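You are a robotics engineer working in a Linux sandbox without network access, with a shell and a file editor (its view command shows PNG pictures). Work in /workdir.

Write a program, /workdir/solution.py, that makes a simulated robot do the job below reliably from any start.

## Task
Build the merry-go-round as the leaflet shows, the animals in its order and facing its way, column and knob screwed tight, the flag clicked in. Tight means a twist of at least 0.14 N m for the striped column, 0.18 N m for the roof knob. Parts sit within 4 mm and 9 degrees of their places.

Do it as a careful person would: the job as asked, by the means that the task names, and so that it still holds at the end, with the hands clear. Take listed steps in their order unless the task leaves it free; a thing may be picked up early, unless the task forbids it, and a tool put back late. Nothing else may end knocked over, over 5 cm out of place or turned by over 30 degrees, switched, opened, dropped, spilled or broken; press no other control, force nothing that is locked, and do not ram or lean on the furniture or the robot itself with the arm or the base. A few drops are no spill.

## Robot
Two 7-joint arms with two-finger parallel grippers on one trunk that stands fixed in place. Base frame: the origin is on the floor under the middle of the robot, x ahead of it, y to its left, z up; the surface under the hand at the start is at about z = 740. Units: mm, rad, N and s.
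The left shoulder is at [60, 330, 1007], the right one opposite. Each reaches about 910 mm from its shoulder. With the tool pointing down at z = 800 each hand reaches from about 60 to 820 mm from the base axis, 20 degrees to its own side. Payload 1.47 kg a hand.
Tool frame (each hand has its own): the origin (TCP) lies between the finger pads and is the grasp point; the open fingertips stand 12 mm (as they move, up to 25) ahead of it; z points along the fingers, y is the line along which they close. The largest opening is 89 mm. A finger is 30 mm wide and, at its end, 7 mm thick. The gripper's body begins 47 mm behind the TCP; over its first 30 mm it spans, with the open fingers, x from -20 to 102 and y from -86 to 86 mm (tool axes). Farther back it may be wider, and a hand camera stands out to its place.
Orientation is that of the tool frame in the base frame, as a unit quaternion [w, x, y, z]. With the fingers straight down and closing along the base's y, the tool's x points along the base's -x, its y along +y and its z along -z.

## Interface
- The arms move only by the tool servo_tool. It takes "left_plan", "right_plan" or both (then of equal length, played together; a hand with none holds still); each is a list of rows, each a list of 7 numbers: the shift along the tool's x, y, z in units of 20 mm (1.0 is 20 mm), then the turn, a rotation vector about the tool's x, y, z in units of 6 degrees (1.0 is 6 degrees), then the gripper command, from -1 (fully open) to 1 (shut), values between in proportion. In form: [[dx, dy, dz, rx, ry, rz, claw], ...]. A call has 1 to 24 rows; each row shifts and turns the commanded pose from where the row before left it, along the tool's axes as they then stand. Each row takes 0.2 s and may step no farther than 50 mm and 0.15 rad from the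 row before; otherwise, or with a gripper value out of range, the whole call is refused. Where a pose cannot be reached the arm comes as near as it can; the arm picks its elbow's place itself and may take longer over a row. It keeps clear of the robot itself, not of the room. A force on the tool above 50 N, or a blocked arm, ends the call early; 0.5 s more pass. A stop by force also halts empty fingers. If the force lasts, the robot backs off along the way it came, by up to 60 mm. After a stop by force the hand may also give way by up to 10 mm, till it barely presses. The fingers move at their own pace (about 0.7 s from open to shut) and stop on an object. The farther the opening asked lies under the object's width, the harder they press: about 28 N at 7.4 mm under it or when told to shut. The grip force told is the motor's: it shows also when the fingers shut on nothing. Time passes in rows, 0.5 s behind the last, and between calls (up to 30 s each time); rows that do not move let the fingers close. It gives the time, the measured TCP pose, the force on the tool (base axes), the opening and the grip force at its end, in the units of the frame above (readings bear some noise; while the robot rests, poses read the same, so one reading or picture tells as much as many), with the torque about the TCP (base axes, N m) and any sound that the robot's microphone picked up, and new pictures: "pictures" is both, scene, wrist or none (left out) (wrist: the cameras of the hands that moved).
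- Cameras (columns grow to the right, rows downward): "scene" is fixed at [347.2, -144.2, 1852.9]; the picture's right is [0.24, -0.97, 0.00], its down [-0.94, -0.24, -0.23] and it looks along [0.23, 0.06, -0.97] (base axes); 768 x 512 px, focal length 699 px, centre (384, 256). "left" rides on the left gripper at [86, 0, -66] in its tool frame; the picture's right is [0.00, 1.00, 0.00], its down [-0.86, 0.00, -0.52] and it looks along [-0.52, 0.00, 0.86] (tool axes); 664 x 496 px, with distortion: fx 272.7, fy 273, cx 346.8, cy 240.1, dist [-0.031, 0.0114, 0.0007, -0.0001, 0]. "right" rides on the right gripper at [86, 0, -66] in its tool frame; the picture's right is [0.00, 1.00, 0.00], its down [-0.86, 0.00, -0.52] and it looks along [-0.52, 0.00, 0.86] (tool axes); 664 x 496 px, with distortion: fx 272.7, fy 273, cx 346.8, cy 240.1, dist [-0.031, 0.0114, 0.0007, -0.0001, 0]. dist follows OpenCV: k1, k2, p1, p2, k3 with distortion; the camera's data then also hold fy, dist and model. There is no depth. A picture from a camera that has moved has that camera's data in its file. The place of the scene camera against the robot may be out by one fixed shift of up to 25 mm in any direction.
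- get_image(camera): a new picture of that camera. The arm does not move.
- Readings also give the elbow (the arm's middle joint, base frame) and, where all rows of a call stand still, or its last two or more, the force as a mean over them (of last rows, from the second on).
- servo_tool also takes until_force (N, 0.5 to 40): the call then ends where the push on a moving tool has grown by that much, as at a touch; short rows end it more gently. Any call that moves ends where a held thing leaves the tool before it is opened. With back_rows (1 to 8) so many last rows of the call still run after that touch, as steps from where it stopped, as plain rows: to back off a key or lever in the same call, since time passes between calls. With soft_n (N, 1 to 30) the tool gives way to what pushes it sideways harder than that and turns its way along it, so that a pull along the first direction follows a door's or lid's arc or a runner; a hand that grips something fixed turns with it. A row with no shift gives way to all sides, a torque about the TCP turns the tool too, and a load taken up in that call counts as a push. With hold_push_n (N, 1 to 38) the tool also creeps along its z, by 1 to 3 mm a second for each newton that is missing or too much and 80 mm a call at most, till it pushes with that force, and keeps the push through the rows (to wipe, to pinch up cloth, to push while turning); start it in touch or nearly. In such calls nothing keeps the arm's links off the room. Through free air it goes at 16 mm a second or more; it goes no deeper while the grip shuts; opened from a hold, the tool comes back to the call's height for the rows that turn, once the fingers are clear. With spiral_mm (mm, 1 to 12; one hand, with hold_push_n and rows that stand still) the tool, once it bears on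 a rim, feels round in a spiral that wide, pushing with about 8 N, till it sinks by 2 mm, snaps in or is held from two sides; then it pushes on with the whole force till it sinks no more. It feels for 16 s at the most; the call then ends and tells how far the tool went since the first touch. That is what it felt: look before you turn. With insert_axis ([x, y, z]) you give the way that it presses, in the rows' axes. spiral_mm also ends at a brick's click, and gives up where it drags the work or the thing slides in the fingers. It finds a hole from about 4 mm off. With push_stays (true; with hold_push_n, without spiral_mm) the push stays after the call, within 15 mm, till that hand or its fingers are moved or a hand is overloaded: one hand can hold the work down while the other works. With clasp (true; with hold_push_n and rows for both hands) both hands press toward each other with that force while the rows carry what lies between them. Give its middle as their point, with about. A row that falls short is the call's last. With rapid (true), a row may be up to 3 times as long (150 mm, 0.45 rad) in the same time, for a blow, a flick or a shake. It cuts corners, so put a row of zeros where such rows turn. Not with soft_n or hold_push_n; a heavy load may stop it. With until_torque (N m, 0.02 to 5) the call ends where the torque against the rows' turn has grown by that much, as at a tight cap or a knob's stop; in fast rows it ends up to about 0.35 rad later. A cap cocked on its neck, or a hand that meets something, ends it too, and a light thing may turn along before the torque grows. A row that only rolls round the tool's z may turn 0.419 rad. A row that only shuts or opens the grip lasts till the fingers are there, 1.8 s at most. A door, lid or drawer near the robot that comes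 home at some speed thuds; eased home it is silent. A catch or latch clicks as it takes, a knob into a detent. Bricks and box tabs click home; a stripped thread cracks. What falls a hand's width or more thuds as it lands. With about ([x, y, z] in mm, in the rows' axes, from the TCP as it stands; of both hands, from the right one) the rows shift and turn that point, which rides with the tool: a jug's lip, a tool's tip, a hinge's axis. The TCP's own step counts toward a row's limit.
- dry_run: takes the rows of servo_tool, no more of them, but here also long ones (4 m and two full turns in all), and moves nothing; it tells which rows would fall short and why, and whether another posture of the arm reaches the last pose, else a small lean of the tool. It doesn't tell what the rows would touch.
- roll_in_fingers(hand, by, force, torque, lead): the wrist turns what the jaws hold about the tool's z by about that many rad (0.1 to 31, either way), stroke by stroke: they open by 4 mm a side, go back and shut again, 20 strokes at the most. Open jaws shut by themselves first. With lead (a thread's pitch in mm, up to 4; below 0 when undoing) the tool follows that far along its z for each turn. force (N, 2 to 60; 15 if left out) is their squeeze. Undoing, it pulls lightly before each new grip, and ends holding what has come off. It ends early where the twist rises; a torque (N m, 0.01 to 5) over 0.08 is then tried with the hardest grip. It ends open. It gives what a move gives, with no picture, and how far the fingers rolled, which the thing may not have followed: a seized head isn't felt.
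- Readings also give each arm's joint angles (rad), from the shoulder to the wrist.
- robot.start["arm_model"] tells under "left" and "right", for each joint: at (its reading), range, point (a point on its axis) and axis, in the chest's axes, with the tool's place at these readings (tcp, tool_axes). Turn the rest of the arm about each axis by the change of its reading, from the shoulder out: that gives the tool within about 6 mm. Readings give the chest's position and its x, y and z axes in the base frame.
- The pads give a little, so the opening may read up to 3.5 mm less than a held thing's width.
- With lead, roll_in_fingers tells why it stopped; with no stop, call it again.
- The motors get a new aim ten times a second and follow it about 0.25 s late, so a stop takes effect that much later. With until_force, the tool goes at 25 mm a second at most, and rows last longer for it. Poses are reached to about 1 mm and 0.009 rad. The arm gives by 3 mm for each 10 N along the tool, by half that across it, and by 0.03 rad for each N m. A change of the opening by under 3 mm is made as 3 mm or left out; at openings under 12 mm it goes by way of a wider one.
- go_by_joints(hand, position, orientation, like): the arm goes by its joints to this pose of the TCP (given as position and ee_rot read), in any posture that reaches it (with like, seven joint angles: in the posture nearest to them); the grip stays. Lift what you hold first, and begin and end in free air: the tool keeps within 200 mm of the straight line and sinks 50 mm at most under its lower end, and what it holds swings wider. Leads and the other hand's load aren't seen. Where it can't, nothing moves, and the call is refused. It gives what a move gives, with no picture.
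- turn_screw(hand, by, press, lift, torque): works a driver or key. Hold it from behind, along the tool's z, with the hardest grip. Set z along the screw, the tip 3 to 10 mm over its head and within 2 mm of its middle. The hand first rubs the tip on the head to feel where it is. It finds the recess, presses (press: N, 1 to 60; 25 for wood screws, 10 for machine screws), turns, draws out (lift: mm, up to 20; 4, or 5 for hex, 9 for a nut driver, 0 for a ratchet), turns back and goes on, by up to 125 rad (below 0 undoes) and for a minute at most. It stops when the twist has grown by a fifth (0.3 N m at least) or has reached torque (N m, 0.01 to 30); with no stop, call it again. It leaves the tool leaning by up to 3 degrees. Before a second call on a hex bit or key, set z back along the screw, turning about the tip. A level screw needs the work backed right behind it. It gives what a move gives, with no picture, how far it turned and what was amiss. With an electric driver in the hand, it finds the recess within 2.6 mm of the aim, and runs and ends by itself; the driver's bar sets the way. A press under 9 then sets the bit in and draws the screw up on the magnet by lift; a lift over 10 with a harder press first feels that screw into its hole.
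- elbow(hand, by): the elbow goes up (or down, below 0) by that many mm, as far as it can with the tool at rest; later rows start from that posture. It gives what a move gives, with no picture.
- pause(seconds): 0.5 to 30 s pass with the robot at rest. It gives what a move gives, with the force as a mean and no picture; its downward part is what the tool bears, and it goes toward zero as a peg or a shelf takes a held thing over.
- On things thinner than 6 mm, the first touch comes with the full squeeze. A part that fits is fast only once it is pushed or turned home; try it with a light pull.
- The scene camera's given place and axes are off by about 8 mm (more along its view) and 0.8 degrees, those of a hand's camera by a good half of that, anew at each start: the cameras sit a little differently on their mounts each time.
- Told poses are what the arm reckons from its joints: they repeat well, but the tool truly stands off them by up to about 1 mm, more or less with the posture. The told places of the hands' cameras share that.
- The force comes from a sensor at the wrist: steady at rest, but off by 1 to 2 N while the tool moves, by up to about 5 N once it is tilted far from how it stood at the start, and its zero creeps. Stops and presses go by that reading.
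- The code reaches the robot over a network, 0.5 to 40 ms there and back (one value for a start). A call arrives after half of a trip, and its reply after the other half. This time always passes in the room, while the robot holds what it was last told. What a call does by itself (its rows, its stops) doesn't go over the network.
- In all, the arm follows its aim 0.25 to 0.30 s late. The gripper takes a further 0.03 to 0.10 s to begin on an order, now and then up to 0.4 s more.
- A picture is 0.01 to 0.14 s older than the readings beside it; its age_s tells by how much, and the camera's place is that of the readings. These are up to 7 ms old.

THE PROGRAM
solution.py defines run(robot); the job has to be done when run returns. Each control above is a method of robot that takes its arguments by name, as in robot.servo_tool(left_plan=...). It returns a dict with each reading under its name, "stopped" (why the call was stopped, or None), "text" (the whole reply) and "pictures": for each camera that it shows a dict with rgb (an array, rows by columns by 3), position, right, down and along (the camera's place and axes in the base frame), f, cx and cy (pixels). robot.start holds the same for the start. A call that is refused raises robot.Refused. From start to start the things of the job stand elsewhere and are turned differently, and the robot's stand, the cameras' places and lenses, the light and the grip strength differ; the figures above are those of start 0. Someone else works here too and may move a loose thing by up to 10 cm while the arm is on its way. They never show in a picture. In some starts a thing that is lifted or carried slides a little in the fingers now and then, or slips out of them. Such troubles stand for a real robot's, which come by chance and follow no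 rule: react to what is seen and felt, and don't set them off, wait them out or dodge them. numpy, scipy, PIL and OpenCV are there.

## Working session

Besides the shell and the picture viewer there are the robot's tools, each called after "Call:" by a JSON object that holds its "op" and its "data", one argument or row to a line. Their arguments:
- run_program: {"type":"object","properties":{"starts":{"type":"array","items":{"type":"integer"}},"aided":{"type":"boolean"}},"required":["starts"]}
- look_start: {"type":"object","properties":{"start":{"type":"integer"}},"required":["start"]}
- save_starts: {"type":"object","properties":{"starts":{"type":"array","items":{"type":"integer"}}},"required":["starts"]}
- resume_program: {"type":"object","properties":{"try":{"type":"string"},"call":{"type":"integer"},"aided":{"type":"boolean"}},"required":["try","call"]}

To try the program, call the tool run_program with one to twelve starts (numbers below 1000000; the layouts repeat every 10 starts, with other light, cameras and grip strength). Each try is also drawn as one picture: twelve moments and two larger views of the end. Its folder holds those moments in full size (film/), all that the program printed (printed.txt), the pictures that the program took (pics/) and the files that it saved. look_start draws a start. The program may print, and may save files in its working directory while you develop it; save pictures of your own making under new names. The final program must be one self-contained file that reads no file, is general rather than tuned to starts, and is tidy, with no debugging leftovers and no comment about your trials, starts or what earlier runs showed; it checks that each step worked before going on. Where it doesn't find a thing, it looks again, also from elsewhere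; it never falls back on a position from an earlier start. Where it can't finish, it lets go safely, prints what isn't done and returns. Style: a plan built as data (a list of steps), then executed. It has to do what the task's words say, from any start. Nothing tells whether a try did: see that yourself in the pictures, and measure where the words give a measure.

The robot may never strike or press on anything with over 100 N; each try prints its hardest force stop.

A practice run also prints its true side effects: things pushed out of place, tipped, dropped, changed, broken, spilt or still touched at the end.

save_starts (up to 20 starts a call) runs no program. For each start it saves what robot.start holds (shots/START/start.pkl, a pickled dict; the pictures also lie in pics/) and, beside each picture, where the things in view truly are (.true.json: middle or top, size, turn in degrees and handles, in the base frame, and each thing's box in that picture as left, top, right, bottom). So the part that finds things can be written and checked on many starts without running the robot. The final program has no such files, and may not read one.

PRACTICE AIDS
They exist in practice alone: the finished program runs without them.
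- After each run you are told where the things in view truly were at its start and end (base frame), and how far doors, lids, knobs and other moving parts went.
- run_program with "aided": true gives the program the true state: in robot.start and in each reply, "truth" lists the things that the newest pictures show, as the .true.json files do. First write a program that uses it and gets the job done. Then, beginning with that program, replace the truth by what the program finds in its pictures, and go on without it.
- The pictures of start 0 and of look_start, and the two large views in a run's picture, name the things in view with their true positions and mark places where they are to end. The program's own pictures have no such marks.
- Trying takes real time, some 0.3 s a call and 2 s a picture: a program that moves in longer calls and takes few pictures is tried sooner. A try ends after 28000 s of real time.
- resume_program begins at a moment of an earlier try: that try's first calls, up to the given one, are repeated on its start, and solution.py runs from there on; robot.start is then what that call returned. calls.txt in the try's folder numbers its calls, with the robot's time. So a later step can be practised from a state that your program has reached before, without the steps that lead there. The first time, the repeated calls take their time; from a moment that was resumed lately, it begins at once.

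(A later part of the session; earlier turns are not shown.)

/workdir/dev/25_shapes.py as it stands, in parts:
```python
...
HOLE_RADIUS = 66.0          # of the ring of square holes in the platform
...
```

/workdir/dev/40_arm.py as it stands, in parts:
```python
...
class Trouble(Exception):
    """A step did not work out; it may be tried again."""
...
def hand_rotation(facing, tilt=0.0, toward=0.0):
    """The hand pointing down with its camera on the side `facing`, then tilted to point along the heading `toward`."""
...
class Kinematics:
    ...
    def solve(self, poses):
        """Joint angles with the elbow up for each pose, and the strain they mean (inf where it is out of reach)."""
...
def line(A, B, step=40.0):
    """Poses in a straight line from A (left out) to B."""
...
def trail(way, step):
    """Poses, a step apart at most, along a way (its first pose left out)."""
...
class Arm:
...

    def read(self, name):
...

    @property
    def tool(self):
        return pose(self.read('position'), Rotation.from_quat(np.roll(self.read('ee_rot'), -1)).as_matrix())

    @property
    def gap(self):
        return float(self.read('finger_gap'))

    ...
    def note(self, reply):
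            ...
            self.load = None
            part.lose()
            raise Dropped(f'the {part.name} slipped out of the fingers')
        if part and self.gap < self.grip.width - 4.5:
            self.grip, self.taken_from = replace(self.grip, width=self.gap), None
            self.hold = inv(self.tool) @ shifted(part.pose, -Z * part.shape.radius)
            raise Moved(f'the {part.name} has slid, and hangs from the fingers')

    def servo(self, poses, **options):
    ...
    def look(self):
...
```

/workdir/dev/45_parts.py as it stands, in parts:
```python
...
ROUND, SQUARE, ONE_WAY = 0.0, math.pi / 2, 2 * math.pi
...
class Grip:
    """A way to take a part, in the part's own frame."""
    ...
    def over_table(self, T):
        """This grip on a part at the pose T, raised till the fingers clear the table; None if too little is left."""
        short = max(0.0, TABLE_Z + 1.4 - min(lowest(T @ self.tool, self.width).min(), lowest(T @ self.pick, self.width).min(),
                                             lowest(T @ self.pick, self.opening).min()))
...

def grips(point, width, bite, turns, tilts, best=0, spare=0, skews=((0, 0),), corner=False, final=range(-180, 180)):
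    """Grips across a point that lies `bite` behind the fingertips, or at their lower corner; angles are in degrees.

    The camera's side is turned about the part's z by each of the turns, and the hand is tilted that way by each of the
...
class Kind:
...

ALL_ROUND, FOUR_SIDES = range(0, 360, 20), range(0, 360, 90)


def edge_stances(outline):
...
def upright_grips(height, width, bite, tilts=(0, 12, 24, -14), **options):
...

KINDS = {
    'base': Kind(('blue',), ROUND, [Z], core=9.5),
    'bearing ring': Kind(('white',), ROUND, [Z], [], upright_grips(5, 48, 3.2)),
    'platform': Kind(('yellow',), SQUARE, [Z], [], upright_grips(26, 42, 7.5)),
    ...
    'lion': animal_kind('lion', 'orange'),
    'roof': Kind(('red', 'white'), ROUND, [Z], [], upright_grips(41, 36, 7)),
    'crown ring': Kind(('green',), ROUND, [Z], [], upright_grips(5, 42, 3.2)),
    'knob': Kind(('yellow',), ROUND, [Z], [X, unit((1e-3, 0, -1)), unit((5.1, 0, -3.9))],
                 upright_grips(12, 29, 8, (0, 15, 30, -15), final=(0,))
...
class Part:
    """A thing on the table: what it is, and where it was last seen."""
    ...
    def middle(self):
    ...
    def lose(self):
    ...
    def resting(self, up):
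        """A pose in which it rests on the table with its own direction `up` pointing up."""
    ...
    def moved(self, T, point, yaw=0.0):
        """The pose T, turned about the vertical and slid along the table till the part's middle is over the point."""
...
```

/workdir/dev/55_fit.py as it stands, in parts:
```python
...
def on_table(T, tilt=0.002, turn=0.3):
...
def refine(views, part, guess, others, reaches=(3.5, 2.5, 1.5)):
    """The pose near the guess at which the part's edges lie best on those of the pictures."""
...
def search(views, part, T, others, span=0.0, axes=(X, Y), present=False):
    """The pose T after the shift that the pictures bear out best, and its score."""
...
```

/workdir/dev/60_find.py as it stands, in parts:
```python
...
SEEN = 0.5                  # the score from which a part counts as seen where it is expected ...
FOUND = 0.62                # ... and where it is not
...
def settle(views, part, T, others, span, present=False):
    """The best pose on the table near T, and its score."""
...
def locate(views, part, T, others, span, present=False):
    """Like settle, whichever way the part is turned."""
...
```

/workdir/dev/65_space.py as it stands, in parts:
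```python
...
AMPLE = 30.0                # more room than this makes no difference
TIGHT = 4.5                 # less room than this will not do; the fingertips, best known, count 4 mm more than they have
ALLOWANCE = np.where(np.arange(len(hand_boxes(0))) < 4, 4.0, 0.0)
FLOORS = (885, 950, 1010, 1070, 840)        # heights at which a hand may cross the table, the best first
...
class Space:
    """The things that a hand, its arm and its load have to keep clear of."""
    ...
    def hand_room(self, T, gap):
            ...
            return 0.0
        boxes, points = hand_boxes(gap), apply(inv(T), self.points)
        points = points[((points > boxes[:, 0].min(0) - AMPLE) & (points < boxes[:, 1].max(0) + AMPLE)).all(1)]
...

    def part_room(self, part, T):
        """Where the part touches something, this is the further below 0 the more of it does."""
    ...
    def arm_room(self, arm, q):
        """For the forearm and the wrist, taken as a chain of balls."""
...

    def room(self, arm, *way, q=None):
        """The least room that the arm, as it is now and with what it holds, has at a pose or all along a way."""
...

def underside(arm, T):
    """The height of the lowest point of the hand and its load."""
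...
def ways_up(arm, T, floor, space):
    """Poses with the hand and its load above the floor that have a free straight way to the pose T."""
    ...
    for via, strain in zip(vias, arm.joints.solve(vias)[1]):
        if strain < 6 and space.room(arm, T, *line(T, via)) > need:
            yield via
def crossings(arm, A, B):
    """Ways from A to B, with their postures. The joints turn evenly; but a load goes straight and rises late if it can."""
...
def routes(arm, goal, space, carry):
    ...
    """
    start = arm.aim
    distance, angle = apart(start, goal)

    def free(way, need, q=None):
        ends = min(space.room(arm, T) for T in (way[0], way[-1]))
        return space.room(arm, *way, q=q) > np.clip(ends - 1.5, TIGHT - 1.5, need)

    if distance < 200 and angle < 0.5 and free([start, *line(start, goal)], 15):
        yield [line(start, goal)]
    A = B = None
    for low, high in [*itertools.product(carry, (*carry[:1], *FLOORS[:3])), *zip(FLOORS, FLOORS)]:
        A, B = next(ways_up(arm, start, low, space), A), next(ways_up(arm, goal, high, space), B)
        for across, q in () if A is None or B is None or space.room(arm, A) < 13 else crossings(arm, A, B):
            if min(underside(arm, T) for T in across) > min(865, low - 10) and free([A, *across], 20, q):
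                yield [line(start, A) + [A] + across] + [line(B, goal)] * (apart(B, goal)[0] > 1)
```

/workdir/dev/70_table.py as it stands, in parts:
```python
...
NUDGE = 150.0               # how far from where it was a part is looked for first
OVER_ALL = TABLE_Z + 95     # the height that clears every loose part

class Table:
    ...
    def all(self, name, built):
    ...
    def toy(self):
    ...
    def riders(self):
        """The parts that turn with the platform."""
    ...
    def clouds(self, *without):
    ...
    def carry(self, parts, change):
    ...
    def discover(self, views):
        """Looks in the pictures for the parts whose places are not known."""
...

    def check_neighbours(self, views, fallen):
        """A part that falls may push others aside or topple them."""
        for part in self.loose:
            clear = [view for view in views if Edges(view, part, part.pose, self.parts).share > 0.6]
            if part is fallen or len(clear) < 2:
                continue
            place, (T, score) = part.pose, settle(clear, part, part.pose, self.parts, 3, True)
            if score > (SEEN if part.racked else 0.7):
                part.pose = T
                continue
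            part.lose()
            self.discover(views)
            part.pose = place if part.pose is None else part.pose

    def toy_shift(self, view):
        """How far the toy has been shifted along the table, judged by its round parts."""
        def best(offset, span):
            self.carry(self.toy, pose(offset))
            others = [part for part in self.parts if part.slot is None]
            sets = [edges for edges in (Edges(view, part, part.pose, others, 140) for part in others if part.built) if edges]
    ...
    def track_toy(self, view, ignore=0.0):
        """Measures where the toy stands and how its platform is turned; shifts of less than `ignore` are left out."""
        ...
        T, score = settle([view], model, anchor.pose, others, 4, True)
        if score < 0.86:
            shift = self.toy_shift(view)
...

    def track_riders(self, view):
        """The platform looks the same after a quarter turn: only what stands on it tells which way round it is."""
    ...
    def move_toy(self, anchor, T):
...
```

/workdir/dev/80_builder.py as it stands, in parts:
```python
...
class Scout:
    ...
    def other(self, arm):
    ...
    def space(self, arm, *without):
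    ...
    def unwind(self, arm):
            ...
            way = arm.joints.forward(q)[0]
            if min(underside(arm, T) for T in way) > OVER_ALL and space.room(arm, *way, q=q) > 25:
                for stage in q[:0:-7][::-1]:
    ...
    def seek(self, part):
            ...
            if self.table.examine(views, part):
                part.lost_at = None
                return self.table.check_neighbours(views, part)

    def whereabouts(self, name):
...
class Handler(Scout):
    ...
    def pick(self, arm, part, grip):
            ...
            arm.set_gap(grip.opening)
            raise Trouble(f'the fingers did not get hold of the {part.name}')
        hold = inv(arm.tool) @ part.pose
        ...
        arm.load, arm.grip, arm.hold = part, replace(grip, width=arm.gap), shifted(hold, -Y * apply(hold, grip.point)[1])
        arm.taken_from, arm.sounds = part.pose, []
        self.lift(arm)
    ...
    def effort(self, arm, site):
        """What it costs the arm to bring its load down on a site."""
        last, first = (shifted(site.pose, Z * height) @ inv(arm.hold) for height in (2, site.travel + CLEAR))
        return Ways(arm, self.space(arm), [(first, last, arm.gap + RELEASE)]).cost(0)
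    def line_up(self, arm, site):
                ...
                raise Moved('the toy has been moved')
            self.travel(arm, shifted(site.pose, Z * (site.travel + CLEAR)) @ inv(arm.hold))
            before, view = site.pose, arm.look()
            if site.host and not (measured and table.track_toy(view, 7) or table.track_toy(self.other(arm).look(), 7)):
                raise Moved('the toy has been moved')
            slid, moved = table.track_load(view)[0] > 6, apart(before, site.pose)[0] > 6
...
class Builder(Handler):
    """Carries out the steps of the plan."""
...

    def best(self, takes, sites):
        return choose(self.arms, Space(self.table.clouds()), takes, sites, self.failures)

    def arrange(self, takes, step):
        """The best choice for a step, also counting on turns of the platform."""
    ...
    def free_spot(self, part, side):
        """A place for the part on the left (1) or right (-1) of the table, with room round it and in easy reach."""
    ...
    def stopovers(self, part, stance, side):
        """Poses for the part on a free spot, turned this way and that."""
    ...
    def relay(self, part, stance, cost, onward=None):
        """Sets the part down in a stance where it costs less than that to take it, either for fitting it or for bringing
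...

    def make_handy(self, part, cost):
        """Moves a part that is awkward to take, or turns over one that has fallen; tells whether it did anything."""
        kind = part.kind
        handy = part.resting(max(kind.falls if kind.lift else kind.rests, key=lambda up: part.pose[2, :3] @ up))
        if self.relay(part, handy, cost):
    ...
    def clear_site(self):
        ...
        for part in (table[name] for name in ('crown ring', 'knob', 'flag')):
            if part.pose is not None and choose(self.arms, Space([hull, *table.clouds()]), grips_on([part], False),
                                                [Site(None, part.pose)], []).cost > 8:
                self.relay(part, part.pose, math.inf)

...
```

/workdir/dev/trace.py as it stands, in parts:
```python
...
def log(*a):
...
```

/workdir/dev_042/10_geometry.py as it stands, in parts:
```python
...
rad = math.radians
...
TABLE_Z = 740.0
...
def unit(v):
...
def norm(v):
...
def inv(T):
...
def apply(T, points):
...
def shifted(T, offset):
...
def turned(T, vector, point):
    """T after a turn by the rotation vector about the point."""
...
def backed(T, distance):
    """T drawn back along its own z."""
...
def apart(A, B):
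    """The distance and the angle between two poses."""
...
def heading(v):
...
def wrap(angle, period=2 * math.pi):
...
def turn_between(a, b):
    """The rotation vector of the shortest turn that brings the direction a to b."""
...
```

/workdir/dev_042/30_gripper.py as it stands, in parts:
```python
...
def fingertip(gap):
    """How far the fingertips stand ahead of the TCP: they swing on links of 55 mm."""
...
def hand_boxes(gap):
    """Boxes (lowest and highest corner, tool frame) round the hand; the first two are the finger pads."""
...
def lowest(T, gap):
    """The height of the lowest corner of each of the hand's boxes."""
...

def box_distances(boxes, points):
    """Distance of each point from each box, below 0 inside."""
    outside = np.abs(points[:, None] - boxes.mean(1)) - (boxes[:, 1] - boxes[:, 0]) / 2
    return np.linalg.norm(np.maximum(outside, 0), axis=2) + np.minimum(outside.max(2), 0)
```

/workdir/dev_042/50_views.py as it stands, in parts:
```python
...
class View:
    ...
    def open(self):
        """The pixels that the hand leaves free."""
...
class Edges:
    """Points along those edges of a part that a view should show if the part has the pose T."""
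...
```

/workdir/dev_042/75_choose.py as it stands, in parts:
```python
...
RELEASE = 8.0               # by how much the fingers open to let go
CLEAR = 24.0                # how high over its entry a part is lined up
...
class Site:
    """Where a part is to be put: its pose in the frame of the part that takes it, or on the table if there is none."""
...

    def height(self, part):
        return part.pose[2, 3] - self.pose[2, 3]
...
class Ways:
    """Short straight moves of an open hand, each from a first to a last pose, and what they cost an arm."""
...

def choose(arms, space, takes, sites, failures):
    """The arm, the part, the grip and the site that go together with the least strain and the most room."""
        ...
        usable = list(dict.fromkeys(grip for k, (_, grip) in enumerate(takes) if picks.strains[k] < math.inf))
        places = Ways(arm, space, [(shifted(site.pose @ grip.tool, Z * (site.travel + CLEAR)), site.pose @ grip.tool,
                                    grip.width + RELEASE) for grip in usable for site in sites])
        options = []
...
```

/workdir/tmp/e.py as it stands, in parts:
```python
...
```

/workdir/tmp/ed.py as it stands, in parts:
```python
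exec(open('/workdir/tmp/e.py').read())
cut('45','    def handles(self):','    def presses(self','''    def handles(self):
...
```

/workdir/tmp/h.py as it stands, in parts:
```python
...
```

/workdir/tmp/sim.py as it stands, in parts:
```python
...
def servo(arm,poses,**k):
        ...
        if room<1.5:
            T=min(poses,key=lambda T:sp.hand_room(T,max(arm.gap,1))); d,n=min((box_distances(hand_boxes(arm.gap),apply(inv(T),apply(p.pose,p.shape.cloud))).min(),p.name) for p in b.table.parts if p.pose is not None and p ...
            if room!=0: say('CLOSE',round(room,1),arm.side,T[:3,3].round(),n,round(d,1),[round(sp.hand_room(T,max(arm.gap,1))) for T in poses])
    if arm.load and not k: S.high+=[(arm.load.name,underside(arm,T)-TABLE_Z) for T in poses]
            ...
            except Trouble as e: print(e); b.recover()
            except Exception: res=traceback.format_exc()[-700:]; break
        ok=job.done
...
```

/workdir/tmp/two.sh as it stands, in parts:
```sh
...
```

```bash
cd /workdir && export OMP_NUM_THREADS=1; grep -n "box_distances" dev/*.py; python3 - <<'E'
exec(open('tmp/e.py').read())
cut('30','def box_distances(','','''def box_distances(boxes, points):
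    """Distance of the nearest point (they are columns) from each box, below 0 inside."""
    outside = np.abs(points - boxes.mean(1)[..., None]) - np.ptp(boxes, axis=1)[..., None] / 2
    return (np.linalg.norm(np.maximum(outside, 0), axis=1) + np.minimum(outside.max(1), 0)).min(1, initial=math.inf)
''')
cut('65','        boxes, points = hand_boxes(gap)','    def part_room(','''        boxes, points = hand_boxes(gap), T[:3, :3].T @ self.points.T + inv(T)[:3, 3:]
        near = (points > boxes.min((0, 1))[:, None] - AMPLE) & (points < boxes.max((0, 1))[:, None] + AMPLE)
        return min(AMPLE, (box_distances(boxes, points.compress(near.all(0), 1)) + ALLOWANCE).min())

''')
cut('65','    def room(','def underside(','''    def rooms(self, arm, way, q=None):
        """The room that the arm, as it is now and with what it holds, has here and there all along a way."""
        for T in [way[0], *trail(way, 14)][::-1]:
            yield self.hand_room(T, arm.gap)
            if arm.load:
                yield min(self.part_room(arm.load, T @ arm.hold), underside(arm, T) - TABLE_Z) + 4
        yield self.arm_room(arm, arm.joints.solve(way)[0] if q is None else q)

    def room(self, arm, T):
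        return min(self.rooms(arm, [T]))

    def lets_pass(self, arm, way, need, q=None):
        return all(room > need for room in self.rooms(arm, way, q))


''')
sub('65','space.room(arm, T, *line(T, via)) > need','space.lets_pass(arm, [T, *line(T, via)], need)')
cut('65','    start = arm.aim\n    distance','','''    start = arm.aim
    distance, angle = apart(start, goal)

    def need(most, *ends):
        return np.clip(min(space.room(arm, T) for T in ends) - 1.5, TIGHT - 1.5, most)

    if distance < 200 and angle < 0.5 and space.lets_pass(arm, [start, *line(start, goal)], need(15, start, goal)):
        yield [line(start, goal)]
    A = B = None
    for low, high in [*itertools.product(carry, (*carry[:1], *FLOORS[:3])), *zip(FLOORS, FLOORS)]:
        A, B = next(ways_up(arm, start, low, space), A), next(ways_up(arm, goal, high, space), B)
        if A is None or B is None or space.room(arm, A) < 13:
            continue
        least = need(20, A, B)
        for across, q in crossings(arm, A, B):
            high_enough = min(underside(arm, T) for T in across) > min(865, low - 10)
            if high_enough and space.lets_pass(arm, [A, *across], least, q):
                yield [line(start, A) + [A] + across] + [line(B, goal)] * (apart(B, goal)[0] > 1)
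''')
sub('80','space.room(arm, *way, q=q) > 25','space.lets_pass(arm, way, 25, q)')
E
sed -i "s/apply(inv(T),apply(p.pose,p.shape.cloud))).min()/apply(inv(T),apply(p.pose,p.shape.cloud)).T).min()/; s/if room!=0: say/if room!=0 and not (n=='crown ring' and b.table['flag'].built): say/" tmp/sim.py; time tmp/two.sh fm 10 19
```

```text
dev/30_gripper.py:34:def box_distances(boxes, points):
dev/65_space.py:32:        return min(AMPLE, (box_distances(boxes, points) + ALLOWANCE).min(initial=AMPLE))
10 ok {'relay True': 1, 'haul True': 1, 'spin': 2} worst inf rows 2900 68s
12 ok {'relay True': 2} worst inf rows 2483 43s
14 ok {} worst 3.8 rows 2227 35s
16 ok {'relay True': 2, 'CLOSE': 1} worst inf rows 2486 43s
     CLOSE 0.3 left [647. 385. 786.] lion -3.4 [0, 1, 4, 8, 15, 22, 22]
18 ok {'relay True': 1} worst 4.3 rows 2420 39s
11 ok {'spin': 1} worst 5.6 rows 2336 42s
13 ok {'relay True': 1, 'spin': 1} worst inf rows 2481 42s
15 ok {} worst 3.9 rows 2219 35s
17 ok {'spin': 4} worst 4.3 rows 2745 48s
19 ok {} worst 5.4 rows 2249 33s
real	3m50.317s
user	7m7.650s
sys	0m2.049s
```

```bash
cd /workdir && export OMP_NUM_THREADS=1; python3 - <<'E'
exec(open('tmp/e.py').read())
sub('45','''

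KINDS = {''','''

def rim_grips():
    """Grips over and under the roof's rim, to turn it over. The hand comes in steeply, and the roof tips as it shuts."""
    point, found = np.array([85.0, 0.0, 6.0]), []
    for facing in (90, 270):
        tool = backed(pose(point, hand_rotation(rad(facing), rad(98), math.pi)), fingertip(12) - 11)
        found.append(Grip(('rim', facing), tool, turned(tool, Y * rad(32), point), point, 12, 42, 3, 0, False))
    return found


KINDS = {''')
sub('45',"    'roof': Kind(('red', 'white'), ROUND, [Z], [], upright_grips(41, 36, 7)),","    'roof': Kind(('red', 'white'), ROUND, [Z], [UPSIDE_DOWN, unit((0.37, 0, 1))], upright_grips(41, 36, 7) + rim_grips()),")
sub('45',"unit((1e-3, 0, -1)), unit((5.1","UPSIDE_DOWN, unit((5.1")
sub('45',"ALL_ROUND, FOUR_SIDES = range(0, 360, 20), range(0, 360, 90)\n","ALL_ROUND, FOUR_SIDES = range(0, 360, 20), range(0, 360, 90)\nUPSIDE_DOWN = unit((1e-3, 0, -1))\n")
cut('80','''            raise Trouble(f'the fingers did not get hold''','        arm.taken_from, arm.sounds','''            part.lose()
            raise Trouble(f'the fingers did not get hold of the {part.name}')
        hold = inv(arm.tool) @ part.pose
        hold = turned(hold, turn_between((hold @ grip.tool)[:3, 1], Y), apply(hold, grip.point))
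        arm.load, arm.grip = part, replace(grip, width=min(arm.gap, grip.width))
        arm.hold = shifted(hold, -Y * apply(hold, grip.point)[1])
''')
E
cat > tmp/k5.py <<'E'
exec(open('/workdir/tmp/k4.py').read().rsplit("if __name__",1)[0])
b,a=setup('042_start94',650); p=b.table['roof']; print(p.middle,p.pose[2,:3]); sp=Space(b.table.clouds())
for g in rim_grips():
    T=p.pose@g.pick; print(T[:3,2].round(2),T[:3,3].round(),lowest(T,g.opening).round()-740,sp.hand_room(T,g.opening),g.over_table(p.pose) is not None, [a.joints.solve([T])[1] for a in b.arms])
    S=p.resting(p.kind.falls[1])@g.tool; print(S[:3,2].round(2),lowest(S,38).round()-740)
E
python3 tmp/k5.py
```

```text
[ 480.74159024 -362.8295339   762.90431395] [ 0.00772662 -0.         -0.99997015]
[-0.26  0.72 -0.65] [ 513. -453.  789.] [ 50.  12.  56.  11.  74.  29.  87.  22.  85.  18.  81.  46.  44.  56.  87.  72.  97. 110.] 7.841881533321368 False [array([0.42370836]), array([inf])]
[-0.98  0.   -0.21] [ 41.  85.  36.  90.  39.  93.  24. 104.  13.  98.  50.  92.  35.  34.  68.  67.  81.  56.]
[-0.26  0.72 -0.65] [ 513. -453.  789.] [ 12.  50.  11.  56.  29.  74.  22.  87.  18.  85.  46.  81.  44.  56.  87.  72.  97. 110.] 7.841881533321368 False [array([0.04217564]), array([inf])]
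[-0.98  0.   -0.21] [ 85.  41.  90.  36.  93.  39. 104.  24.  98.  13.  92.  50.  35.  34.  68.  67.  81.  56.]
```

```bash
cd /workdir && export OMP_NUM_THREADS=1; python3 - <<'E'
exec(open('tmp/e.py').read())
cut('45','        short = max(0.0, TABLE_Z + 1.4','\n\ndef grips(','''        short = max(0.0, *(TABLE_Z + 1.4 - lowest(T @ self.pick, gap).min() for gap in (self.width, self.opening)))
        if short > self.spare:
            return None
        tool, pick = (shifted(hand, T[2, :3] * short) for hand in (self.tool, self.pick))
        return replace(self, tool=tool, pick=pick, cost=self.cost + short / max(self.spare, 1))
''')
sub('45','Y * rad(32), point), point, 12, 42, 3','Y * rad(24), point), point, 12, 38, 3')
sub('80','''    def make_handy(self, part, cost):
        """Moves a part that is awkward to take, or turns over one that has fallen; tells whether it did anything."""
        kind = part.kind
''','''    def best_side(self, part):
        """A round part on its head is the same from all sides; this is the pose for it that suits the hands best."""
        def cost(T):
            stand_in.pose = T
            return self.best(grips_on([stand_in], final=False), [Site(None, shifted(T, Z * 120))]).cost

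        stand_in = Part(part.name)
        return min((part.moved(part.pose, part.middle, rad(yaw)) for yaw in range(0, 360, 30)), key=cost)

    def make_handy(self, part, cost):
        """Moves a part that is awkward to take, or turns over one that has fallen; tells whether it did anything."""
        kind = part.kind
        if kind.period == ROUND and part.pose[2, 2] < -0.99:
            part.pose = self.best_side(part)
''')
E
cat > tmp/k5.py <<'E'
exec(open('/workdir/tmp/k4.py').read().rsplit("if __name__",1)[0])
for run,n in (('042_start94',650),('042_start99',-1)):
    b=B(run,n); p=b.table['roof']
    if p.pose is None: p.pose=p.moved(p.resting(UPSIDE_DOWN),np.array([368,-231.]))
    print(p.middle,p.pose[2,:3])
    def pick(arm,part,g):
        best=sys._getframe(1).f_locals['best']; print(arm.side,g.name,best.cost,(part.pose@g.pick)[:3,2:].T.round(1),(best.site.pose@g.tool)[:3,2:].T.round(1),arm.joints.solve([part.pose@g.pick,best.site.pose@g.tool])[0].round(1)); raise Trouble
    b.pick=pick; t=time.time()
    try: print(b.make_handy(p,math.inf))
    except Trouble: print(time.time()-t)
E
python3 tmp/k5.py; awk '$1>=1240 && $1<=1300' runs/042_start99/log.txt | grep -v elbow | cut -c1-250 | head -20
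```

```text
[ 480.74159024 -362.8295339   762.90431395] [ 0.00772662 -0.         -0.99997015]
right ('rim', 270) 0.7492428998574967 [[   0.2    0.8   -0.5]
 [ 463.5 -457.7  787.4]] [[   0.7   -0.7   -0.2]
 [ 310.1 -170.1  811.4]] [[-0.8  0.6  0.1  2.   0.8  1.3 -1.1]
 [ 1.4  0.4 -0.1  2.5 -1.   1.5  1.4]]
2.7429451942443848
[ 501.50672021 -170.91307901  763.06243877] [ 0.00252617  0.         -0.99999681]
1240  ?? practice drop roof [ 574.2  -69.6 1008.4]
1242  servo r [ 577.3  -68.3 1043.7] F [-0.1  0.3 -0.1] gap 47.9 heard: thud
1243  travel failed R [ 577  -68 1044]z[ -1   0 -10]x[10  2 -1] [ 530   76 1049]z[  0   0 -10]x[9 4 0] [-0.1  0.6  0.9  1.2 -0.4  1.7  0.5] the roof slipped out of the fingers
1243  !! Dropped the roof slipped out of the fingers
1243 recover
1243 seek roof
1243  look_round [574.2 -69.4 740. ] 300
1259  discover [3] -> None ([('roof', [([695.0, -115.0, 763.0], 180)])], [])
1259  discover [0] -> None ([('roof', [([695.0, -115.0, 763.0], 180)])], [])
1279  discover [5] -> None ([], [('roof off [ 0.4 -0.7  0.4] yaw -0 tilt 180/179.9', array([ 695., -116.,  763.]))])
1279  look_round [ 695.4 -115.7  763.4] 268.60
1293  discover [3] -> None ([], [('roof off [ 0.4 -0.8 -0. ] yaw -0 tilt 180/179.8', array([ 695., -116.,  763.]))])
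1293  discover [3] -> None ([('knob', [([430.0, -10.0, 753.0], 0)])], [])
1293 arrange [0] roof -> inf None None None spin 0 
1293 make_handy roof inf
1293  relay roof [  0   0 740]z[ 0  0 10]x[10  0  0] inf
1293  relay roof [ 695 -116  785]z[  0   0 -10]x[10 -1  0] inf [  0   0 740]z[ 0  0 10]x[10  0  0]
1293  haul roof
1293   drag R roof ('press',) [ -57.3 -127.8    0. ]
1298    relocate v1298 roof -> True roof off [ 0.5 -0.9  0.1] yaw -0 tilt 180/179.9Traceback (most recent call last):
  File "/workdir/dev/40_arm.py", line 119, in can_follow
    return 'fall short' not in self.robot.dry_run(**{f'{self.side}_plan': self.rows(poses)})['text']
                               ^^^^^^^^^^^^^^^^^^
AttributeError: 'R' object has no attribute 'dry_run'

During handling of the above exception, another exception occurred:

Traceback (most recent call last):
  File "/workdir/tmp/k5.py", line 9, in <module>
    try: print(b.make_handy(p,math.inf))
               ~~~~~~~~~~~~^^^^^^^^^^^^
  File "/workdir/dev/80_builder.py", line 556, in make_handy
    return cost == math.inf and (any(self.relay(part, stance, cost, handy) for stance in stances) or self.haul(part))
                                                                                                     ~~~~~~~~~^^^^^^
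  File "/workdir/dev/80_builder.py", line 534, in haul
    self.drag(choice.arm, part, choice.grip, choice.site.pose[:3, 3] - part.pose[:3, 3])
    ~~~~~~~~~^^^^^^^^^^^^^^^^^^^^^^^^^^^^^^^^^^^^^^^^^^^^^^^^^^^^^^^^^^^^^^^^^^^^^^^^^^^
  File "/workdir/dev/80_builder.py", line 517, in drag
    self.approach(arm, part, press)
    ~~~~~~~~~~~~~^^^^^^^^^^^^^^^^^^
  File "/workdir/dev/80_builder.py", line 215, in approach
    self.park(self.other(arm))
    ~~~~~~~~~^^^^^^^^^^^^^^^^^
  File "/workdir/dev/80_builder.py", line 87, in park
    self.travel(arm, arm.home)
    ~~~~~~~~~~~^^^^^^^^^^^^^^^
  File "/workdir/dev/80_builder.py", line 53, in travel
    if self.glide(arm, goal):
       ~~~~~~~~~~^^^^^^^^^^^
  File "/workdir/dev/80_builder.py", line 28, in glide
    legs = next((legs for legs in routes(arm, goal, self.space(arm), carry) if arm.can_follow(sum(legs, []))), [])
  File "/workdir/dev/80_builder.py", line 28, in <genexpr>
    legs = next((legs for legs in routes(arm, goal, self.space(arm), carry) if arm.can_follow(sum(legs, []))), [])
                                                                               ~~~~~~~~~~~~~~^^^^^^^^^^^^^^^
  File "/workdir/dev/40_arm.py", line 120, in can_follow
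    except self.robot.Refused:
           ^^^^^^^^^^^^^^^^^^
AttributeError: 'R' object has no attribute 'Refused'
```

```bash
cd /workdir && export OMP_NUM_THREADS=1; cat > tmp/k5.py <<'E'
exec(open('/workdir/tmp/k4.py').read().rsplit("if __name__",1)[0])
for n in (-1,1298):
    b=B('042_start99',n); p=b.table['roof']; print([(q.name,q.middle[:2].round()) for q in b.table.loose])
    p.pose=b.best_side(p); takes=grips_on([p],False); print(len(takes),b.best(takes,[Site(None,shifted(p.pose,Z*120))]).cost)
    sp=Space(b.table.clouds())
    for g in rim_grips(): T=p.pose@g.pick; print(sp.hand_room(T,g.opening),lowest(T,g.opening).min()-740)
    for side in (1,-1): print(b.free_spot(p,side),[round(b.best(takes,[s]).cost,1) for s in b.stopovers(p,p.resting(p.kind.falls[1]),side)])
E
python3 tmp/k5.py
```

```text
[('roof', array([ 502., -171.])), ('crown ring', array([ 742., -423.])), ('flag', array([653., 324.])), ('knob', array([430., -11.]))]
2 0.8656783108860963
9.101281554909924 7.599800023367152
9.101281554909924 7.599800023367152
[400. 300.] [inf, inf, inf, inf, inf, inf, inf, inf]
[ 480. -180.] [inf, inf, inf, inf, inf, inf, inf, inf]
[('roof', array([ 695., -116.])), ('crown ring', array([ 742., -423.])), ('flag', array([653., 324.])), ('knob', array([ 531., -114.]))]
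2 1.2814758670454074
9.101281554910038 7.582481482331218
9.101281554910038 7.582481482331218
[400. 300.] [inf, inf, inf, inf, inf, inf, inf, inf]
[ 380. -200.] [inf, inf, inf, np.float64(1.0), inf, inf, inf, np.float64(1.2)]
```

```bash
cd /workdir && export OMP_NUM_THREADS=1; cat > tmp/k5.py <<'E'
exec(open('/workdir/tmp/k4.py').read().rsplit("if __name__",1)[0])
b=B('042_start99',-1); p=b.table['roof']; sp=Space(b.table.clouds()); sp2=Space(b.table.clouds(p)); a=b.arms[0]
for s in b.stopovers(p,p.resting(p.kind.falls[1]),-1):
    Ts=[s.pose@g.tool for g in rim_grips()]
    print(Ts[0][:3,2].round(1),a.joints.solve(Ts)[1].round(1),[round(sp.hand_room(T,20)) for T in Ts],[round(sp2.hand_room(T,20)) for T in Ts])
E
python3 tmp/k5.py
```

```text
[-1.   0.  -0.2] [inf inf] [2, 2] [30, 30]
[-0.7 -0.7 -0.2] [inf inf] [-15, 2] [-15, 6]
[-0.  -1.  -0.2] [0.6 0.1] [-47, -47] [-47, -47]
[ 0.7 -0.7 -0.2] [inf 0.3] [3, 3] [30, 24]
[ 1.  -0.  -0.2] [inf inf] [9, 9] [30, 30]
[ 0.7  0.7 -0.2] [3.3 inf] [9, 9] [30, 30]
[ 0.   1.  -0.2] [0.2 inf] [5, 5] [30, 30]
[-0.7  0.7 -0.2] [0.5 1.1] [3, 3] [30, 30]
```

```bash
cd /workdir && export OMP_NUM_THREADS=1; python3 - <<'E'
exec(open('tmp/e.py').read())
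cut('80','    def best(self','    def arrange(','''    def best(self, takes, sites, *obstacles):
        parts = {part for part, _ in takes}
        spaces = [Space([*self.table.clouds(*gone), *obstacles]) for gone in ((), parts if len(parts) == 1 else ())]
        return choose(self.arms, *spaces, takes, sites, self.failures)

''')
cut('80',"            if part.pose is not None and choose(","                self.relay(part, part.pose, math.inf)","""            if part.pose is not None and self.best(grips_on([part], False), [Site(None, part.pose)], hull).cost > 8:
""")
sub('75','def choose(arms, space, takes','def choose(arms, space, space_after, takes')
sub('75','''        places = Ways(arm, space, [(shifted(site.pose @ grip.tool, Z * (site.travel + CLEAR)), site.pose @ grip.tool,
                                    grip.width + RELEASE) for grip in usable for site in sites])''','''        places = Ways(arm, space_after, [(site.above @ grip.tool, site.pose @ grip.tool, grip.width + RELEASE)
                                         for grip in usable for site in sites])''')
sub('75','''    def height(self, part):''','''    @property
    def above(self):
        """Where the part is lined up."""
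        return shifted(self.pose, Z * (self.travel + CLEAR))

    def height(self, part):''')
sub('80','last, first = (shifted(site.pose, Z * height) @ inv(arm.hold) for height in (2, site.travel + CLEAR))','first, last = site.above @ inv(arm.hold), shifted(site.pose, Z * 2) @ inv(arm.hold)')
sub('80','shifted(site.pose, Z * (site.travel + CLEAR)) @ inv(arm.hold)','site.above @ inv(arm.hold)')
cut('70','    def check_neighbours(','    def toy_shift(','''    def check_neighbours(self, views, fallen):
        """A part that falls may push others aside, topple them or knock them off the platform."""
        for part in self.loose + self.riders[1:]:
            clear = [view for view in views if Edges(view, part, part.pose, self.parts).share > 0.6]
            if part is fallen or len(clear) < 2:
                continue
            was = part.pose, part.built, part.slot, None
            T, score = settle(clear, part, part.pose, self.parts, 3, True)
            if score > (SEEN if part.racked or part.built else 0.7):
                part.pose = part.pose if part.built else T
                continue
            part.lose()
            self.discover(views)
            if was[1] and (part.pose is None or part.pose[2, 2] > 0.95 and part.pose[2, 3] > TABLE_Z + 30):
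                part.pose, part.built, part.slot, part.lost_at = was
            elif part.pose is None:
                part.pose = was[0]

''')
sub('80','''                part.lost_at = None
                return self.table.check_neighbours(views, part)''','''                part.lost_at = None
                self.table.track_toy(self.other(views[0].arm).look(), 7)
                return self.table.check_neighbours(views, part)''')
E
cat > tmp/k6.py <<'E'
# own view at the site: does track_toy raise false alarms?
exec(open('/workdir/tmp/h.py').read())
import re
for run in sys.argv[1:]:
    d=glob.glob(f'/workdir/runs/{run}*')[0]; L=open(d+'/log.txt').read().split('\n'); out=[]; t0=time.time()
    for k,l in enumerate(L[:-1]):
        m=re.search(r'track_load v(\d+)',l)
        if not m or ' enter ' not in L[k+1]: continue
        v,tab=V(run,m[1])
        if v.arm.load.broad: continue
        good=[p.pose.copy() for p in tab.toy]; ok=tab.track_toy(v,7); err=max(norm(p.pose[:3,3]-T[:3,3]) for p,T in zip(tab.toy,good))
        out.append(v.arm.load.name[:3]+('' if ok and err<.1 else f'[v{m[1]} miss]' if not ok else f'[v{m[1]} WRONG {err:.0f}]'))
    print(run,' '.join(out),f'{(time.time()-t0)/len(out):.1f}s',flush=True)
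E
(python3 tmp/k6.py 042_start9{0,1,2,3,4} > tmp/o1 2>&1 &  python3 tmp/k6.py 042_start9{5,6,7,8,9} > tmp/o2 2>&1; wait); cat tmp/o1 tmp/o2
```

```text
042_start90 bea col[v179 miss] pol pol pol pol[v409 WRONG 132] pon ele rab lio cro kno fla[v750 miss] 1.1s
042_start91 bea col[v289 miss] pol pol pol pol pon ele rab lio cro kno fla[v883 miss] 1.2s
042_start92 bea col[v223 miss] pol pol pol pol pon ele rab lio cro kno fla[v791 miss] 1.1s
042_start93 bea col[v217 miss] pol pol pol pol pon ele rab lio cro kno kno kno 1.1s
042_start94 bea col[v176 miss] pol pol pol pol[v374 WRONG 132] pon ele rab lio 1.5s
042_start95 bea col[v183 miss] pol pol pol 0.5s
042_start96 bea col[v197 miss] pol pol pol pol pon ele rab lio cro kno fla[v952 miss] 1.2s
042_start97 bea col[v251 miss] pol pol pol pol pon ele rab lio 1.2s
042_start98 bea col[v195 miss] pol pol pol pol[v457 WRONG 132] pon ele rab lio cro kno fla[v853 miss] 1.1s
042_start99 bea col[v229 miss] pol pol pol pol pon ele rab lio 1.2s
```

```bash
cd /workdir && export OMP_NUM_THREADS=1; python3 - <<'E'
exec(open('tmp/e.py').read())
cut('70','        if score < 0.86:','    def track_riders(','''        if 0 < score < 0.86:
            shift = self.toy_shift(view)
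            self.carry(self.toy, pose(shift))
            rival = locate([view], model, anchor.pose, others, 4, True)
            self.carry(self.toy, pose(-shift))
            if rival[1] > max(score + 0.03, FOUND if norm(shift) > 10 else SEEN):
                T, score = rival
        turn = wrap(heading(T[:, 0]) - heading(anchor.pose[:, 0]), SQUARE) * (anchor.name == 'platform')
        if score > SEEN and max(apart(anchor.pose, T)[0], abs(turn) * HOLE_RADIUS) > ignore:
            self.move_toy(anchor, T)
            if 0 < len(poles) < 4:
                self.move_toy(anchor, refine([view], anchor, on_table(anchor.pose), self.parts, (2, 1.5)))
            if poles:
                self.track_riders(view)
        return score > SEEN

''')
sub('80','''                self.table.track_toy(self.other(views[0].arm).look(), 7)
''','''                any(self.table.track_toy(view, 7) for view in views)
''')
sub('80','''                any(self.table.track_toy(view, 7) for view in views)
''','')
sub('70','''        for part in self.loose + self.riders[1:]:''','''        toy_in_sight = any(self.track_toy(view, ROUGHLY) for view in views)
        for part in self.loose + self.riders[1:] * toy_in_sight:''')
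sub('70','''OVER_ALL = ''','''ROUGHLY = 7.0               # how far off a poor view of the toy may be
OVER_ALL = ''')
sub('80','''            if site.host and not (measured and table.track_toy(view, 7) or table.track_toy(self.other(arm).look(), 7)):
''','''            if site.host and not (measured and table.track_toy(view, ROUGHLY)
                                  or table.track_toy(self.other(arm).look(), ROUGHLY)):
''')
E
cat > tmp/k7.py <<'E'
# every view: does track_toy(view, ROUGHLY) move a toy that has not moved?
exec(open('/workdir/tmp/h.py').read())
for run in sys.argv[1:]:
    d=glob.glob(f'/workdir/runs/{run}*')[0]; out=[]; t0=time.time(); n0=pickle.load(open(d+'/state0.pkl','rb'))['n']; cnt=[0,0]
    for n in sorted(int(os.path.basename(f)[1:-4]) for f in glob.glob(d+'/v*.pkl')):
        if n<n0: continue
        v,tab=V(run,n); good=[p.pose.copy() for p in tab.toy]; ok=tab.track_toy(v,7); err=max(norm(p.pose[:3,3]-T[:3,3]) for p,T in zip(tab.toy,good)); cnt[ok]+=1
        if err>.1: out.append(f'[v{n} n{len(good)} {err:.0f} base {norm(tab.toy[0].pose[:3,3]-good[0][:3,3]):.0f}]')
    print(run,cnt,' '.join(out),f'{(time.time()-t0):.0f}s',flush=True)
E
(python3 tmp/k7.py 042_start9{0,1} > tmp/o1 2>&1 &  python3 tmp/k7.py 042_start9{6,8} > tmp/o2 2>&1; wait); cat tmp/o1 tmp/o2
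```

```text
Traceback (most recent call last):
  File "/workdir/tmp/k7.py", line 7, in <module>
    v,tab=V(run,n); good=[p.pose.copy() for p in tab.toy]; ok=tab.track_toy(v,7); err=max(norm(p.pose[:3,3]-T[:3,3]) for p,T in zip(tab.toy,good)); cnt[ok]+=1
                                                              ~~~~~~~~~~~~~^^^^^
  File "/workdir/dev/70_table.py", line 133, in track_toy
    anchor = broad[-1] if broad[-1].name != 'roof' or view.eye[2, 3] > broad[-1].pose[2, 3] + 40 else broad[-2]
                          ~~~~~^^^^
IndexError: list index out of range
Traceback (most recent call last):
  File "/workdir/tmp/k7.py", line 7, in <module>
    v,tab=V(run,n); good=[p.pose.copy() for p in tab.toy]; ok=tab.track_toy(v,7); err=max(norm(p.pose[:3,3]-T[:3,3]) for p,T in zip(tab.toy,good)); cnt[ok]+=1
                                                              ~~~~~~~~~~~~~^^^^^
  File "/workdir/dev/70_table.py", line 133, in track_toy
    anchor = broad[-1] if broad[-1].name != 'roof' or view.eye[2, 3] > broad[-1].pose[2, 3] + 40 else broad[-2]
                          ~~~~~^^^^
IndexError: list index out of range
```

```bash
cd /workdir && export OMP_NUM_THREADS=1; sed -i 's/if n<n0/if n<=n0/' tmp/k7.py; (python3 tmp/k7.py 042_start9{0,1} > tmp/o1 2>&1 &  python3 tmp/k7.py 042_start9{6,8} > tmp/o2 2>&1; wait); cat tmp/o1 tmp/o2
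```

```text
042_start90 [59, 77]  82s
042_start91 [57, 98]  81s
042_start96 [66, 106] [v511 n7 7 base 1] [v879 n14 19 base 1] 140s
042_start98 [71, 72]  66s
```

```bash
cd /workdir && export OMP_NUM_THREADS=1; W=400 tmp/two.sh fd 20 25
```

```text
20 rt} {r.cost:.1f}')
                                                                                                                        ~~~^^^
  File "/workdir/tmp/sim.py", line 75, in fmt
    def fmt(p): return f'{p.middle[:2].round()} up{p.pose[2,:3].round(1)} z{round(np.degrees(heading(p.pose[:,2])))} x{round(np.degrees(heading(p.pose[:,0])))}'
                          ^^^^^^^^
  File "/workdir/dev/45_parts.py", line 142, in middle
    return apply(self.pose, self.heart)
  File "/workdir/dev/10_geometry.py", line 54, in apply
    return np.asarray(points, float) @ T[:3, :3].T + T[:3, 3]
                                       ~^^^^^^^^
TypeError: 'NoneType' object is not subscriptable
 {'DROP': 9, 'relay True': 1, 'spin': 3, 'MSG': 9} worst inf rows 4715 76s
    FAIL rabbit  arrange rabbit 4.8 | spin 90 | arrange rabbit 2.7 | pick rabbit l (20, 180, 36, 0, 0) | DROP rabbit [695. 289.] up[ 0. -1.  0.] z-16 x-106 | MSG dropped | arrange rabbit inf
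    FAIL knob  arrange knob inf | pick knob r (29, 240, -15, 0, 0) | DROP knob [ 665. -320.] up[ 0.  0. -1.] z-118 x-118 | MSG dropped | relay False [ 665. -320.] up[ 0.  0. -1.] z-88 x-88 | pick knob r (29, 0, -123, 0, 0)
22 rt} {r.cost:.1f}')
                                                                                                                        ~~~^^^
  File "/workdir/tmp/sim.py", line 75, in fmt
    def fmt(p): return f'{p.middle[:2].round()} up{p.pose[2,:3].round(1)} z{round(np.degrees(heading(p.pose[:,2])))} x{round(np.degrees(heading(p.pose[:,0])))}'
                          ^^^^^^^^
  File "/workdir/dev/45_parts.py", line 142, in middle
    return apply(self.pose, self.heart)
  File "/workdir/dev/10_geometry.py", line 54, in apply
    return np.asarray(points, float) @ T[:3, :3].T + T[:3, 3]
                                       ~^^^^^^^^
TypeError: 'NoneType' object is not subscriptable
 {'DROP': 10, 'spin': 3, 'MSG': 10} worst inf rows 4716 68s
    FAIL rabbit  arrange rabbit 3.0 | pick rabbit l (20, 180, 36, 0, 0) | DROP rabbit [607. 248.] up[ 0. -1.  0.] z59 x-31 | MSG dropped | arrange rabbit inf | pick rabbit l (67, 90, 57, 0, 0)
24 rt} {r.cost:.1f}')
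                                                                                                                        ~~~^^^
  File "/workdir/tmp/sim.py", line 75, in fmt
    def fmt(p): return f'{p.middle[:2].round()} up{p.pose[2,:3].round(1)} z{round(np.degrees(heading(p.pose[:,2])))} x{round(np.degrees(heading(p.pose[:,0])))}'
                          ^^^^^^^^
  File "/workdir/dev/45_parts.py", line 142, in middle
    return apply(self.pose, self.heart)
  File "/workdir/dev/10_geometry.py", line 54, in apply
    return np.asarray(points, float) @ T[:3, :3].T + T[:3, 3]
                                       ~^^^^^^^^
TypeError: 'NoneType' object is not subscriptable
 {'DROP': 7, 'relay True': 1, 'haul True': 1, 'MSG': 7} worst inf rows 4032 71s
    FAIL pony  arrange pony 2.8 | pick pony l (20, 0, 36, 0, 0) | DROP pony [554. 334.] up[0. 1. 0.] z-6 x84 | MSG dropped | arrange pony inf | pick pony l (62, 270, 57, 0, 0)
    FAIL knob  arrange knob 0.7 | pick knob r (29, 340, 0, 0, 0) | DROP knob [ 583. -221.] up[ 0.  0. -1.] z-67 x-67 | MSG dropped | arrange knob inf | relay False [ 583. -221.] up[ 0.  0. -1.] z-67 x-67 | pick knob r (29, 0, -123, 0, 0)
21 rt} {r.cost:.1f}')
                                                                                                                        ~~~^^^
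  File "/workdir/tmp/sim.py", line 75, in fmt
    def fmt(p): return f'{p.middle[:2].round()} up{p.pose[2,:3].round(1)} z{round(np.degrees(heading(p.pose[:,2])))} x{round(np.degrees(heading(p.pose[:,0])))}'
                          ^^^^^^^^
  File "/workdir/dev/45_parts.py", line 142, in middle
    return apply(self.pose, self.heart)
  File "/workdir/dev/10_geometry.py", line 54, in apply
    return np.asarray(points, float) @ T[:3, :3].T + T[:3, 3]
                                       ~^^^^^^^^
TypeError: 'NoneType' object is not subscriptable
 {'DROP': 4, 'relay True': 1, 'spin': 2, 'MSG': 4} worst inf rows 3324 54s
    FAIL pony  arrange pony 3.5 | pick pony l (20, 180, 36, 0, 0) | DROP pony [405. 394.] up[ 0. -1.  0.] z-166 x104 | MSG dropped | arrange pony inf | relay False [405. 394.] up[ 0. -1.  0.] z-166 x104 | pick pony l (62, 270, -90, 0, 0)
23 rt} {r.cost:.1f}')
                                                                                                                        ~~~^^^
  File "/workdir/tmp/sim.py", line 75, in fmt
    def fmt(p): return f'{p.middle[:2].round()} up{p.pose[2,:3].round(1)} z{round(np.degrees(heading(p.pose[:,2])))} x{round(np.degrees(heading(p.pose[:,0])))}'
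                          ^^^^^^^^
  File "/workdir/dev/45_parts.py", line 142, in middle
    return apply(self.pose, self.heart)
  File "/workdir/dev/10_geometry.py", line 54, in apply
    return np.asarray(points, float) @ T[:3, :3].T + T[:3, 3]
                                       ~^^^^^^^^
TypeError: 'NoneType' object is not subscriptable
 {'DROP': 9, 'relay True': 1, 'haul True': 1, 'MSG': 9} worst inf rows 4785 75s
    FAIL pony  arrange pony 2.9 | pick pony l (20, 0, 36, 0, 0) | DROP pony [580. 266.] up[ 0. -1.  0.] z-168 x102 | MSG dropped | arrange pony inf | pick pony l (62, 90, 57, 0, 0)
    FAIL rabbit  arrange rabbit 4.3 | pick rabbit l (20, 0, 36, 22, 0) | DROP rabbit [843. 436.] up[0. 1. 0.] z110 x-160 | MSG dropped | arrange rabbit inf | relay False [843. 436.] up[0. 1. 0.] z110 x-160 | pick rabbit l ('clutch', 18)
    FAIL knob  arrange knob 1.5 | pick knob r (29, 20, 0, 0, 0) | DROP knob [ 713. -297.] up[1. 0. 0.] z-41 x139 | MSG dropped | arrange knob inf | relay False [ 713. -297.] up[1. 0. 0.] z-41 x139 | pick knob r (29, 180, 90, 0, 0)
25 rt} {r.cost:.1f}')
                                                                                                                        ~~~^^^
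  File "/workdir/tmp/sim.py", line 75, in fmt
    def fmt(p): return f'{p.middle[:2].round()} up{p.pose[2,:3].round(1)} z{round(np.degrees(heading(p.pose[:,2])))} x{round(np.degrees(heading(p.pose[:,0])))}'
                          ^^^^^^^^
  File "/workdir/dev/45_parts.py", line 142, in middle
    return apply(self.pose, self.heart)
  File "/workdir/dev/10_geometry.py", line 54, in apply
    return np.asarray(points, float) @ T[:3, :3].T + T[:3, 3]
                                       ~^^^^^^^^
TypeError: 'NoneType' object is not subscriptable
 {'DROP': 8, 'spin': 2, 'swing': 5, 'MSG': 8} worst inf rows 4258 61s
    FAIL elephant  arrange elephant 3.5 | pick elephant l (20, 0, 36, 0, 0) | DROP elephant [779. 519.] up[1.  0.  0.1] z126 x-54 | MSG dropped | arrange elephant inf | pick elephant l (20, 180, 50, 0, 0)
    FAIL rabbit  arrange rabbit 4.9 | spin 45 | arrange rabbit 3.1 | pick rabbit l (20, 180, 36, 0, 0) | DROP rabbit [429. 446.] up[ 0. -1.  0.] z75 x-15 | MSG dropped | swing
```

```bash
cd /workdir && export OMP_NUM_THREADS=1; sed -i "s/^def fmt(p): return f/def fmt(p): return 'lost' if p.pose is None else f/; s/traceback.format_exc()\[-700:\]/traceback.format_exc()[-350:]/" tmp/sim.py; W=300 tmp/two.sh fd 20 27
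```

```text
20 ok {'DROP': 9, 'relay True': 4, 'spin': 3, 'MSG': 9} worst inf rows 5700 88s
22 ok {'DROP': 10, 'relay True': 1, 'spin': 3, 'MSG': 10} worst inf rows 5077 73s
24 ok {'DROP': 7, 'relay True': 4, 'haul True': 1, 'MSG': 7} worst inf rows 5002 81s
21 ok {'DROP': 4, 'relay True': 2, 'spin': 2, 'MSG': 4} worst inf rows 3748 60s
23 ok {'DROP': 9, 'relay True': 4, 'haul True': 1, 'MSG': 9} worst inf rows 5869 88s
25 ok {'DROP': 8, 'relay True': 2, 'spin': 2, 'MSG': 8} worst inf rows 5031 69s
27 ok {'DROP': 8, 'relay True': 4, 'haul True': 2, 'spin': 3, 'MSG': 8} worst inf rows 6074 93s
```

```bash
cd /workdir && export OMP_NUM_THREADS=1; timeout 200 python3 tmp/sim.py fdvg 26 > tmp/o1 2>&1; tail -12 tmp/o1 | cut -c1-220
```

```text
    relay False [ 570. -307.] up[ 0.  0. -1.] z-92 x-92
    haul True
    arrange roof inf
    relay False [ 574. -347.] up[ 0.  0. -1.] z-92 x-92
    relay False [ 574. -347.] up[ 0.  0. -1.] z-92 x-92
    relay False [ 574. -347.] up[ 0.  0. -1.] z-92 x-92
    relay False [ 574. -347.] up[ 0.  0. -1.] z-92 x-92
    haul True
    arrange roof inf
    relay False [ 570. -307.] up[ 0.  0. -1.] z-92 x-92
    relay False [ 570. -307.] up[ 0.  0. -1.] z-92 x-92
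    relay False [ 570. -307.] up[ 0.  0. -1.] z-92 x-92
```

```bash
cd /workdir && export OMP_NUM_THREADS=1; python3 - <<'E'
exec(open('tmp/e.py').read())
sub('45','[UPSIDE_DOWN, unit((0.37, 0, 1))]','[unit((0.37, 0, 1)), UPSIDE_DOWN]')
sub('80','''            return self.best(grips_on([stand_in], final=False), [Site(None, shifted(T, Z * 120))]).cost

        stand_in = Part(part.name)
''','''            return self.best(grips_on([stand_in], final=False), spots).cost

        stand_in, on_its_side = Part(part.name), part.resting(part.kind.falls[0])
        spots = [spot for side in (1, -1) for spot in self.stopovers(part, on_its_side, side)]
''')
E
cat > tmp/k5.py <<'E'
exec(open('/workdir/tmp/k4.py').read().rsplit("if __name__",1)[0])
rng=np.random.default_rng(0)
for lay in range(10):
    d=glob.glob(f'/workdir/runs/0[34]*_start?{lay}/state11.pkl')[-1]; r=R(); r.start=start; b=Builder(r)
    for p,v in zip(b.table.parts,pickle.load(open(d,'rb'))['parts']): p.pose,p.built,p.slot=v
    p=b.table['roof']; out=[]
    while len(out)<4:
        T=p.moved(p.resting(UPSIDE_DOWN),rng.uniform((350,-520),(760,400)))
        if cKDTree(np.vstack(b.table.clouds(p))[:,:2]).query(T[:2,3])[0]<100: continue
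        p.pose=T
        def pick(arm,part,g): raise Trouble(f"{sys._getframe(1).f_locals['best'].cost:.1f}")
        b.pick=pick; b.haul=lambda p:'HAUL'
        try: out.append(f'{T[:2,3].round()} {b.make_handy(p,math.inf)}')
        except Trouble as e: out.append(str(e))
    print(lay,out,[b.free_spot(p,s) for s in (1,-1)],flush=True)
E
python3 tmp/k5.py
```

```text
0 ['0.7', '0.7', '0.7', '1.7'] [array([380., 160.]), array([ 380., -240.])]
1 ['[405. 144.] HAUL', '0.4', '0.5', '1.4'] [array([380.,  80.]), array([ 480., -280.])]
2 ['0.7', '0.6', '0.8', '1.7'] [array([380., 120.]), array([ 380., -180.])]
3 ['1.7', '0.7', '0.7', '1.6'] [array([380., 140.]), array([ 380., -220.])]
4 ['0.7', '1.7', '3.0', '[397. 151.] HAUL'] [array([380., 160.]), array([ 380., -240.])]Traceback (most recent call last):
  File "/workdir/tmp/k5.py", line 4, in <module>
    d=glob.glob(f'/workdir/runs/0[34]*_start?{lay}/state11.pkl')[-1]; r=R(); r.start=start; b=Builder(r)
      ~~~~~~~~~~~~~~~~~~~~~~~~~~~~~~~~~~~~~~~~~~~~~~~~~~~~~~~~~~^^^^
IndexError: list index out of range
```

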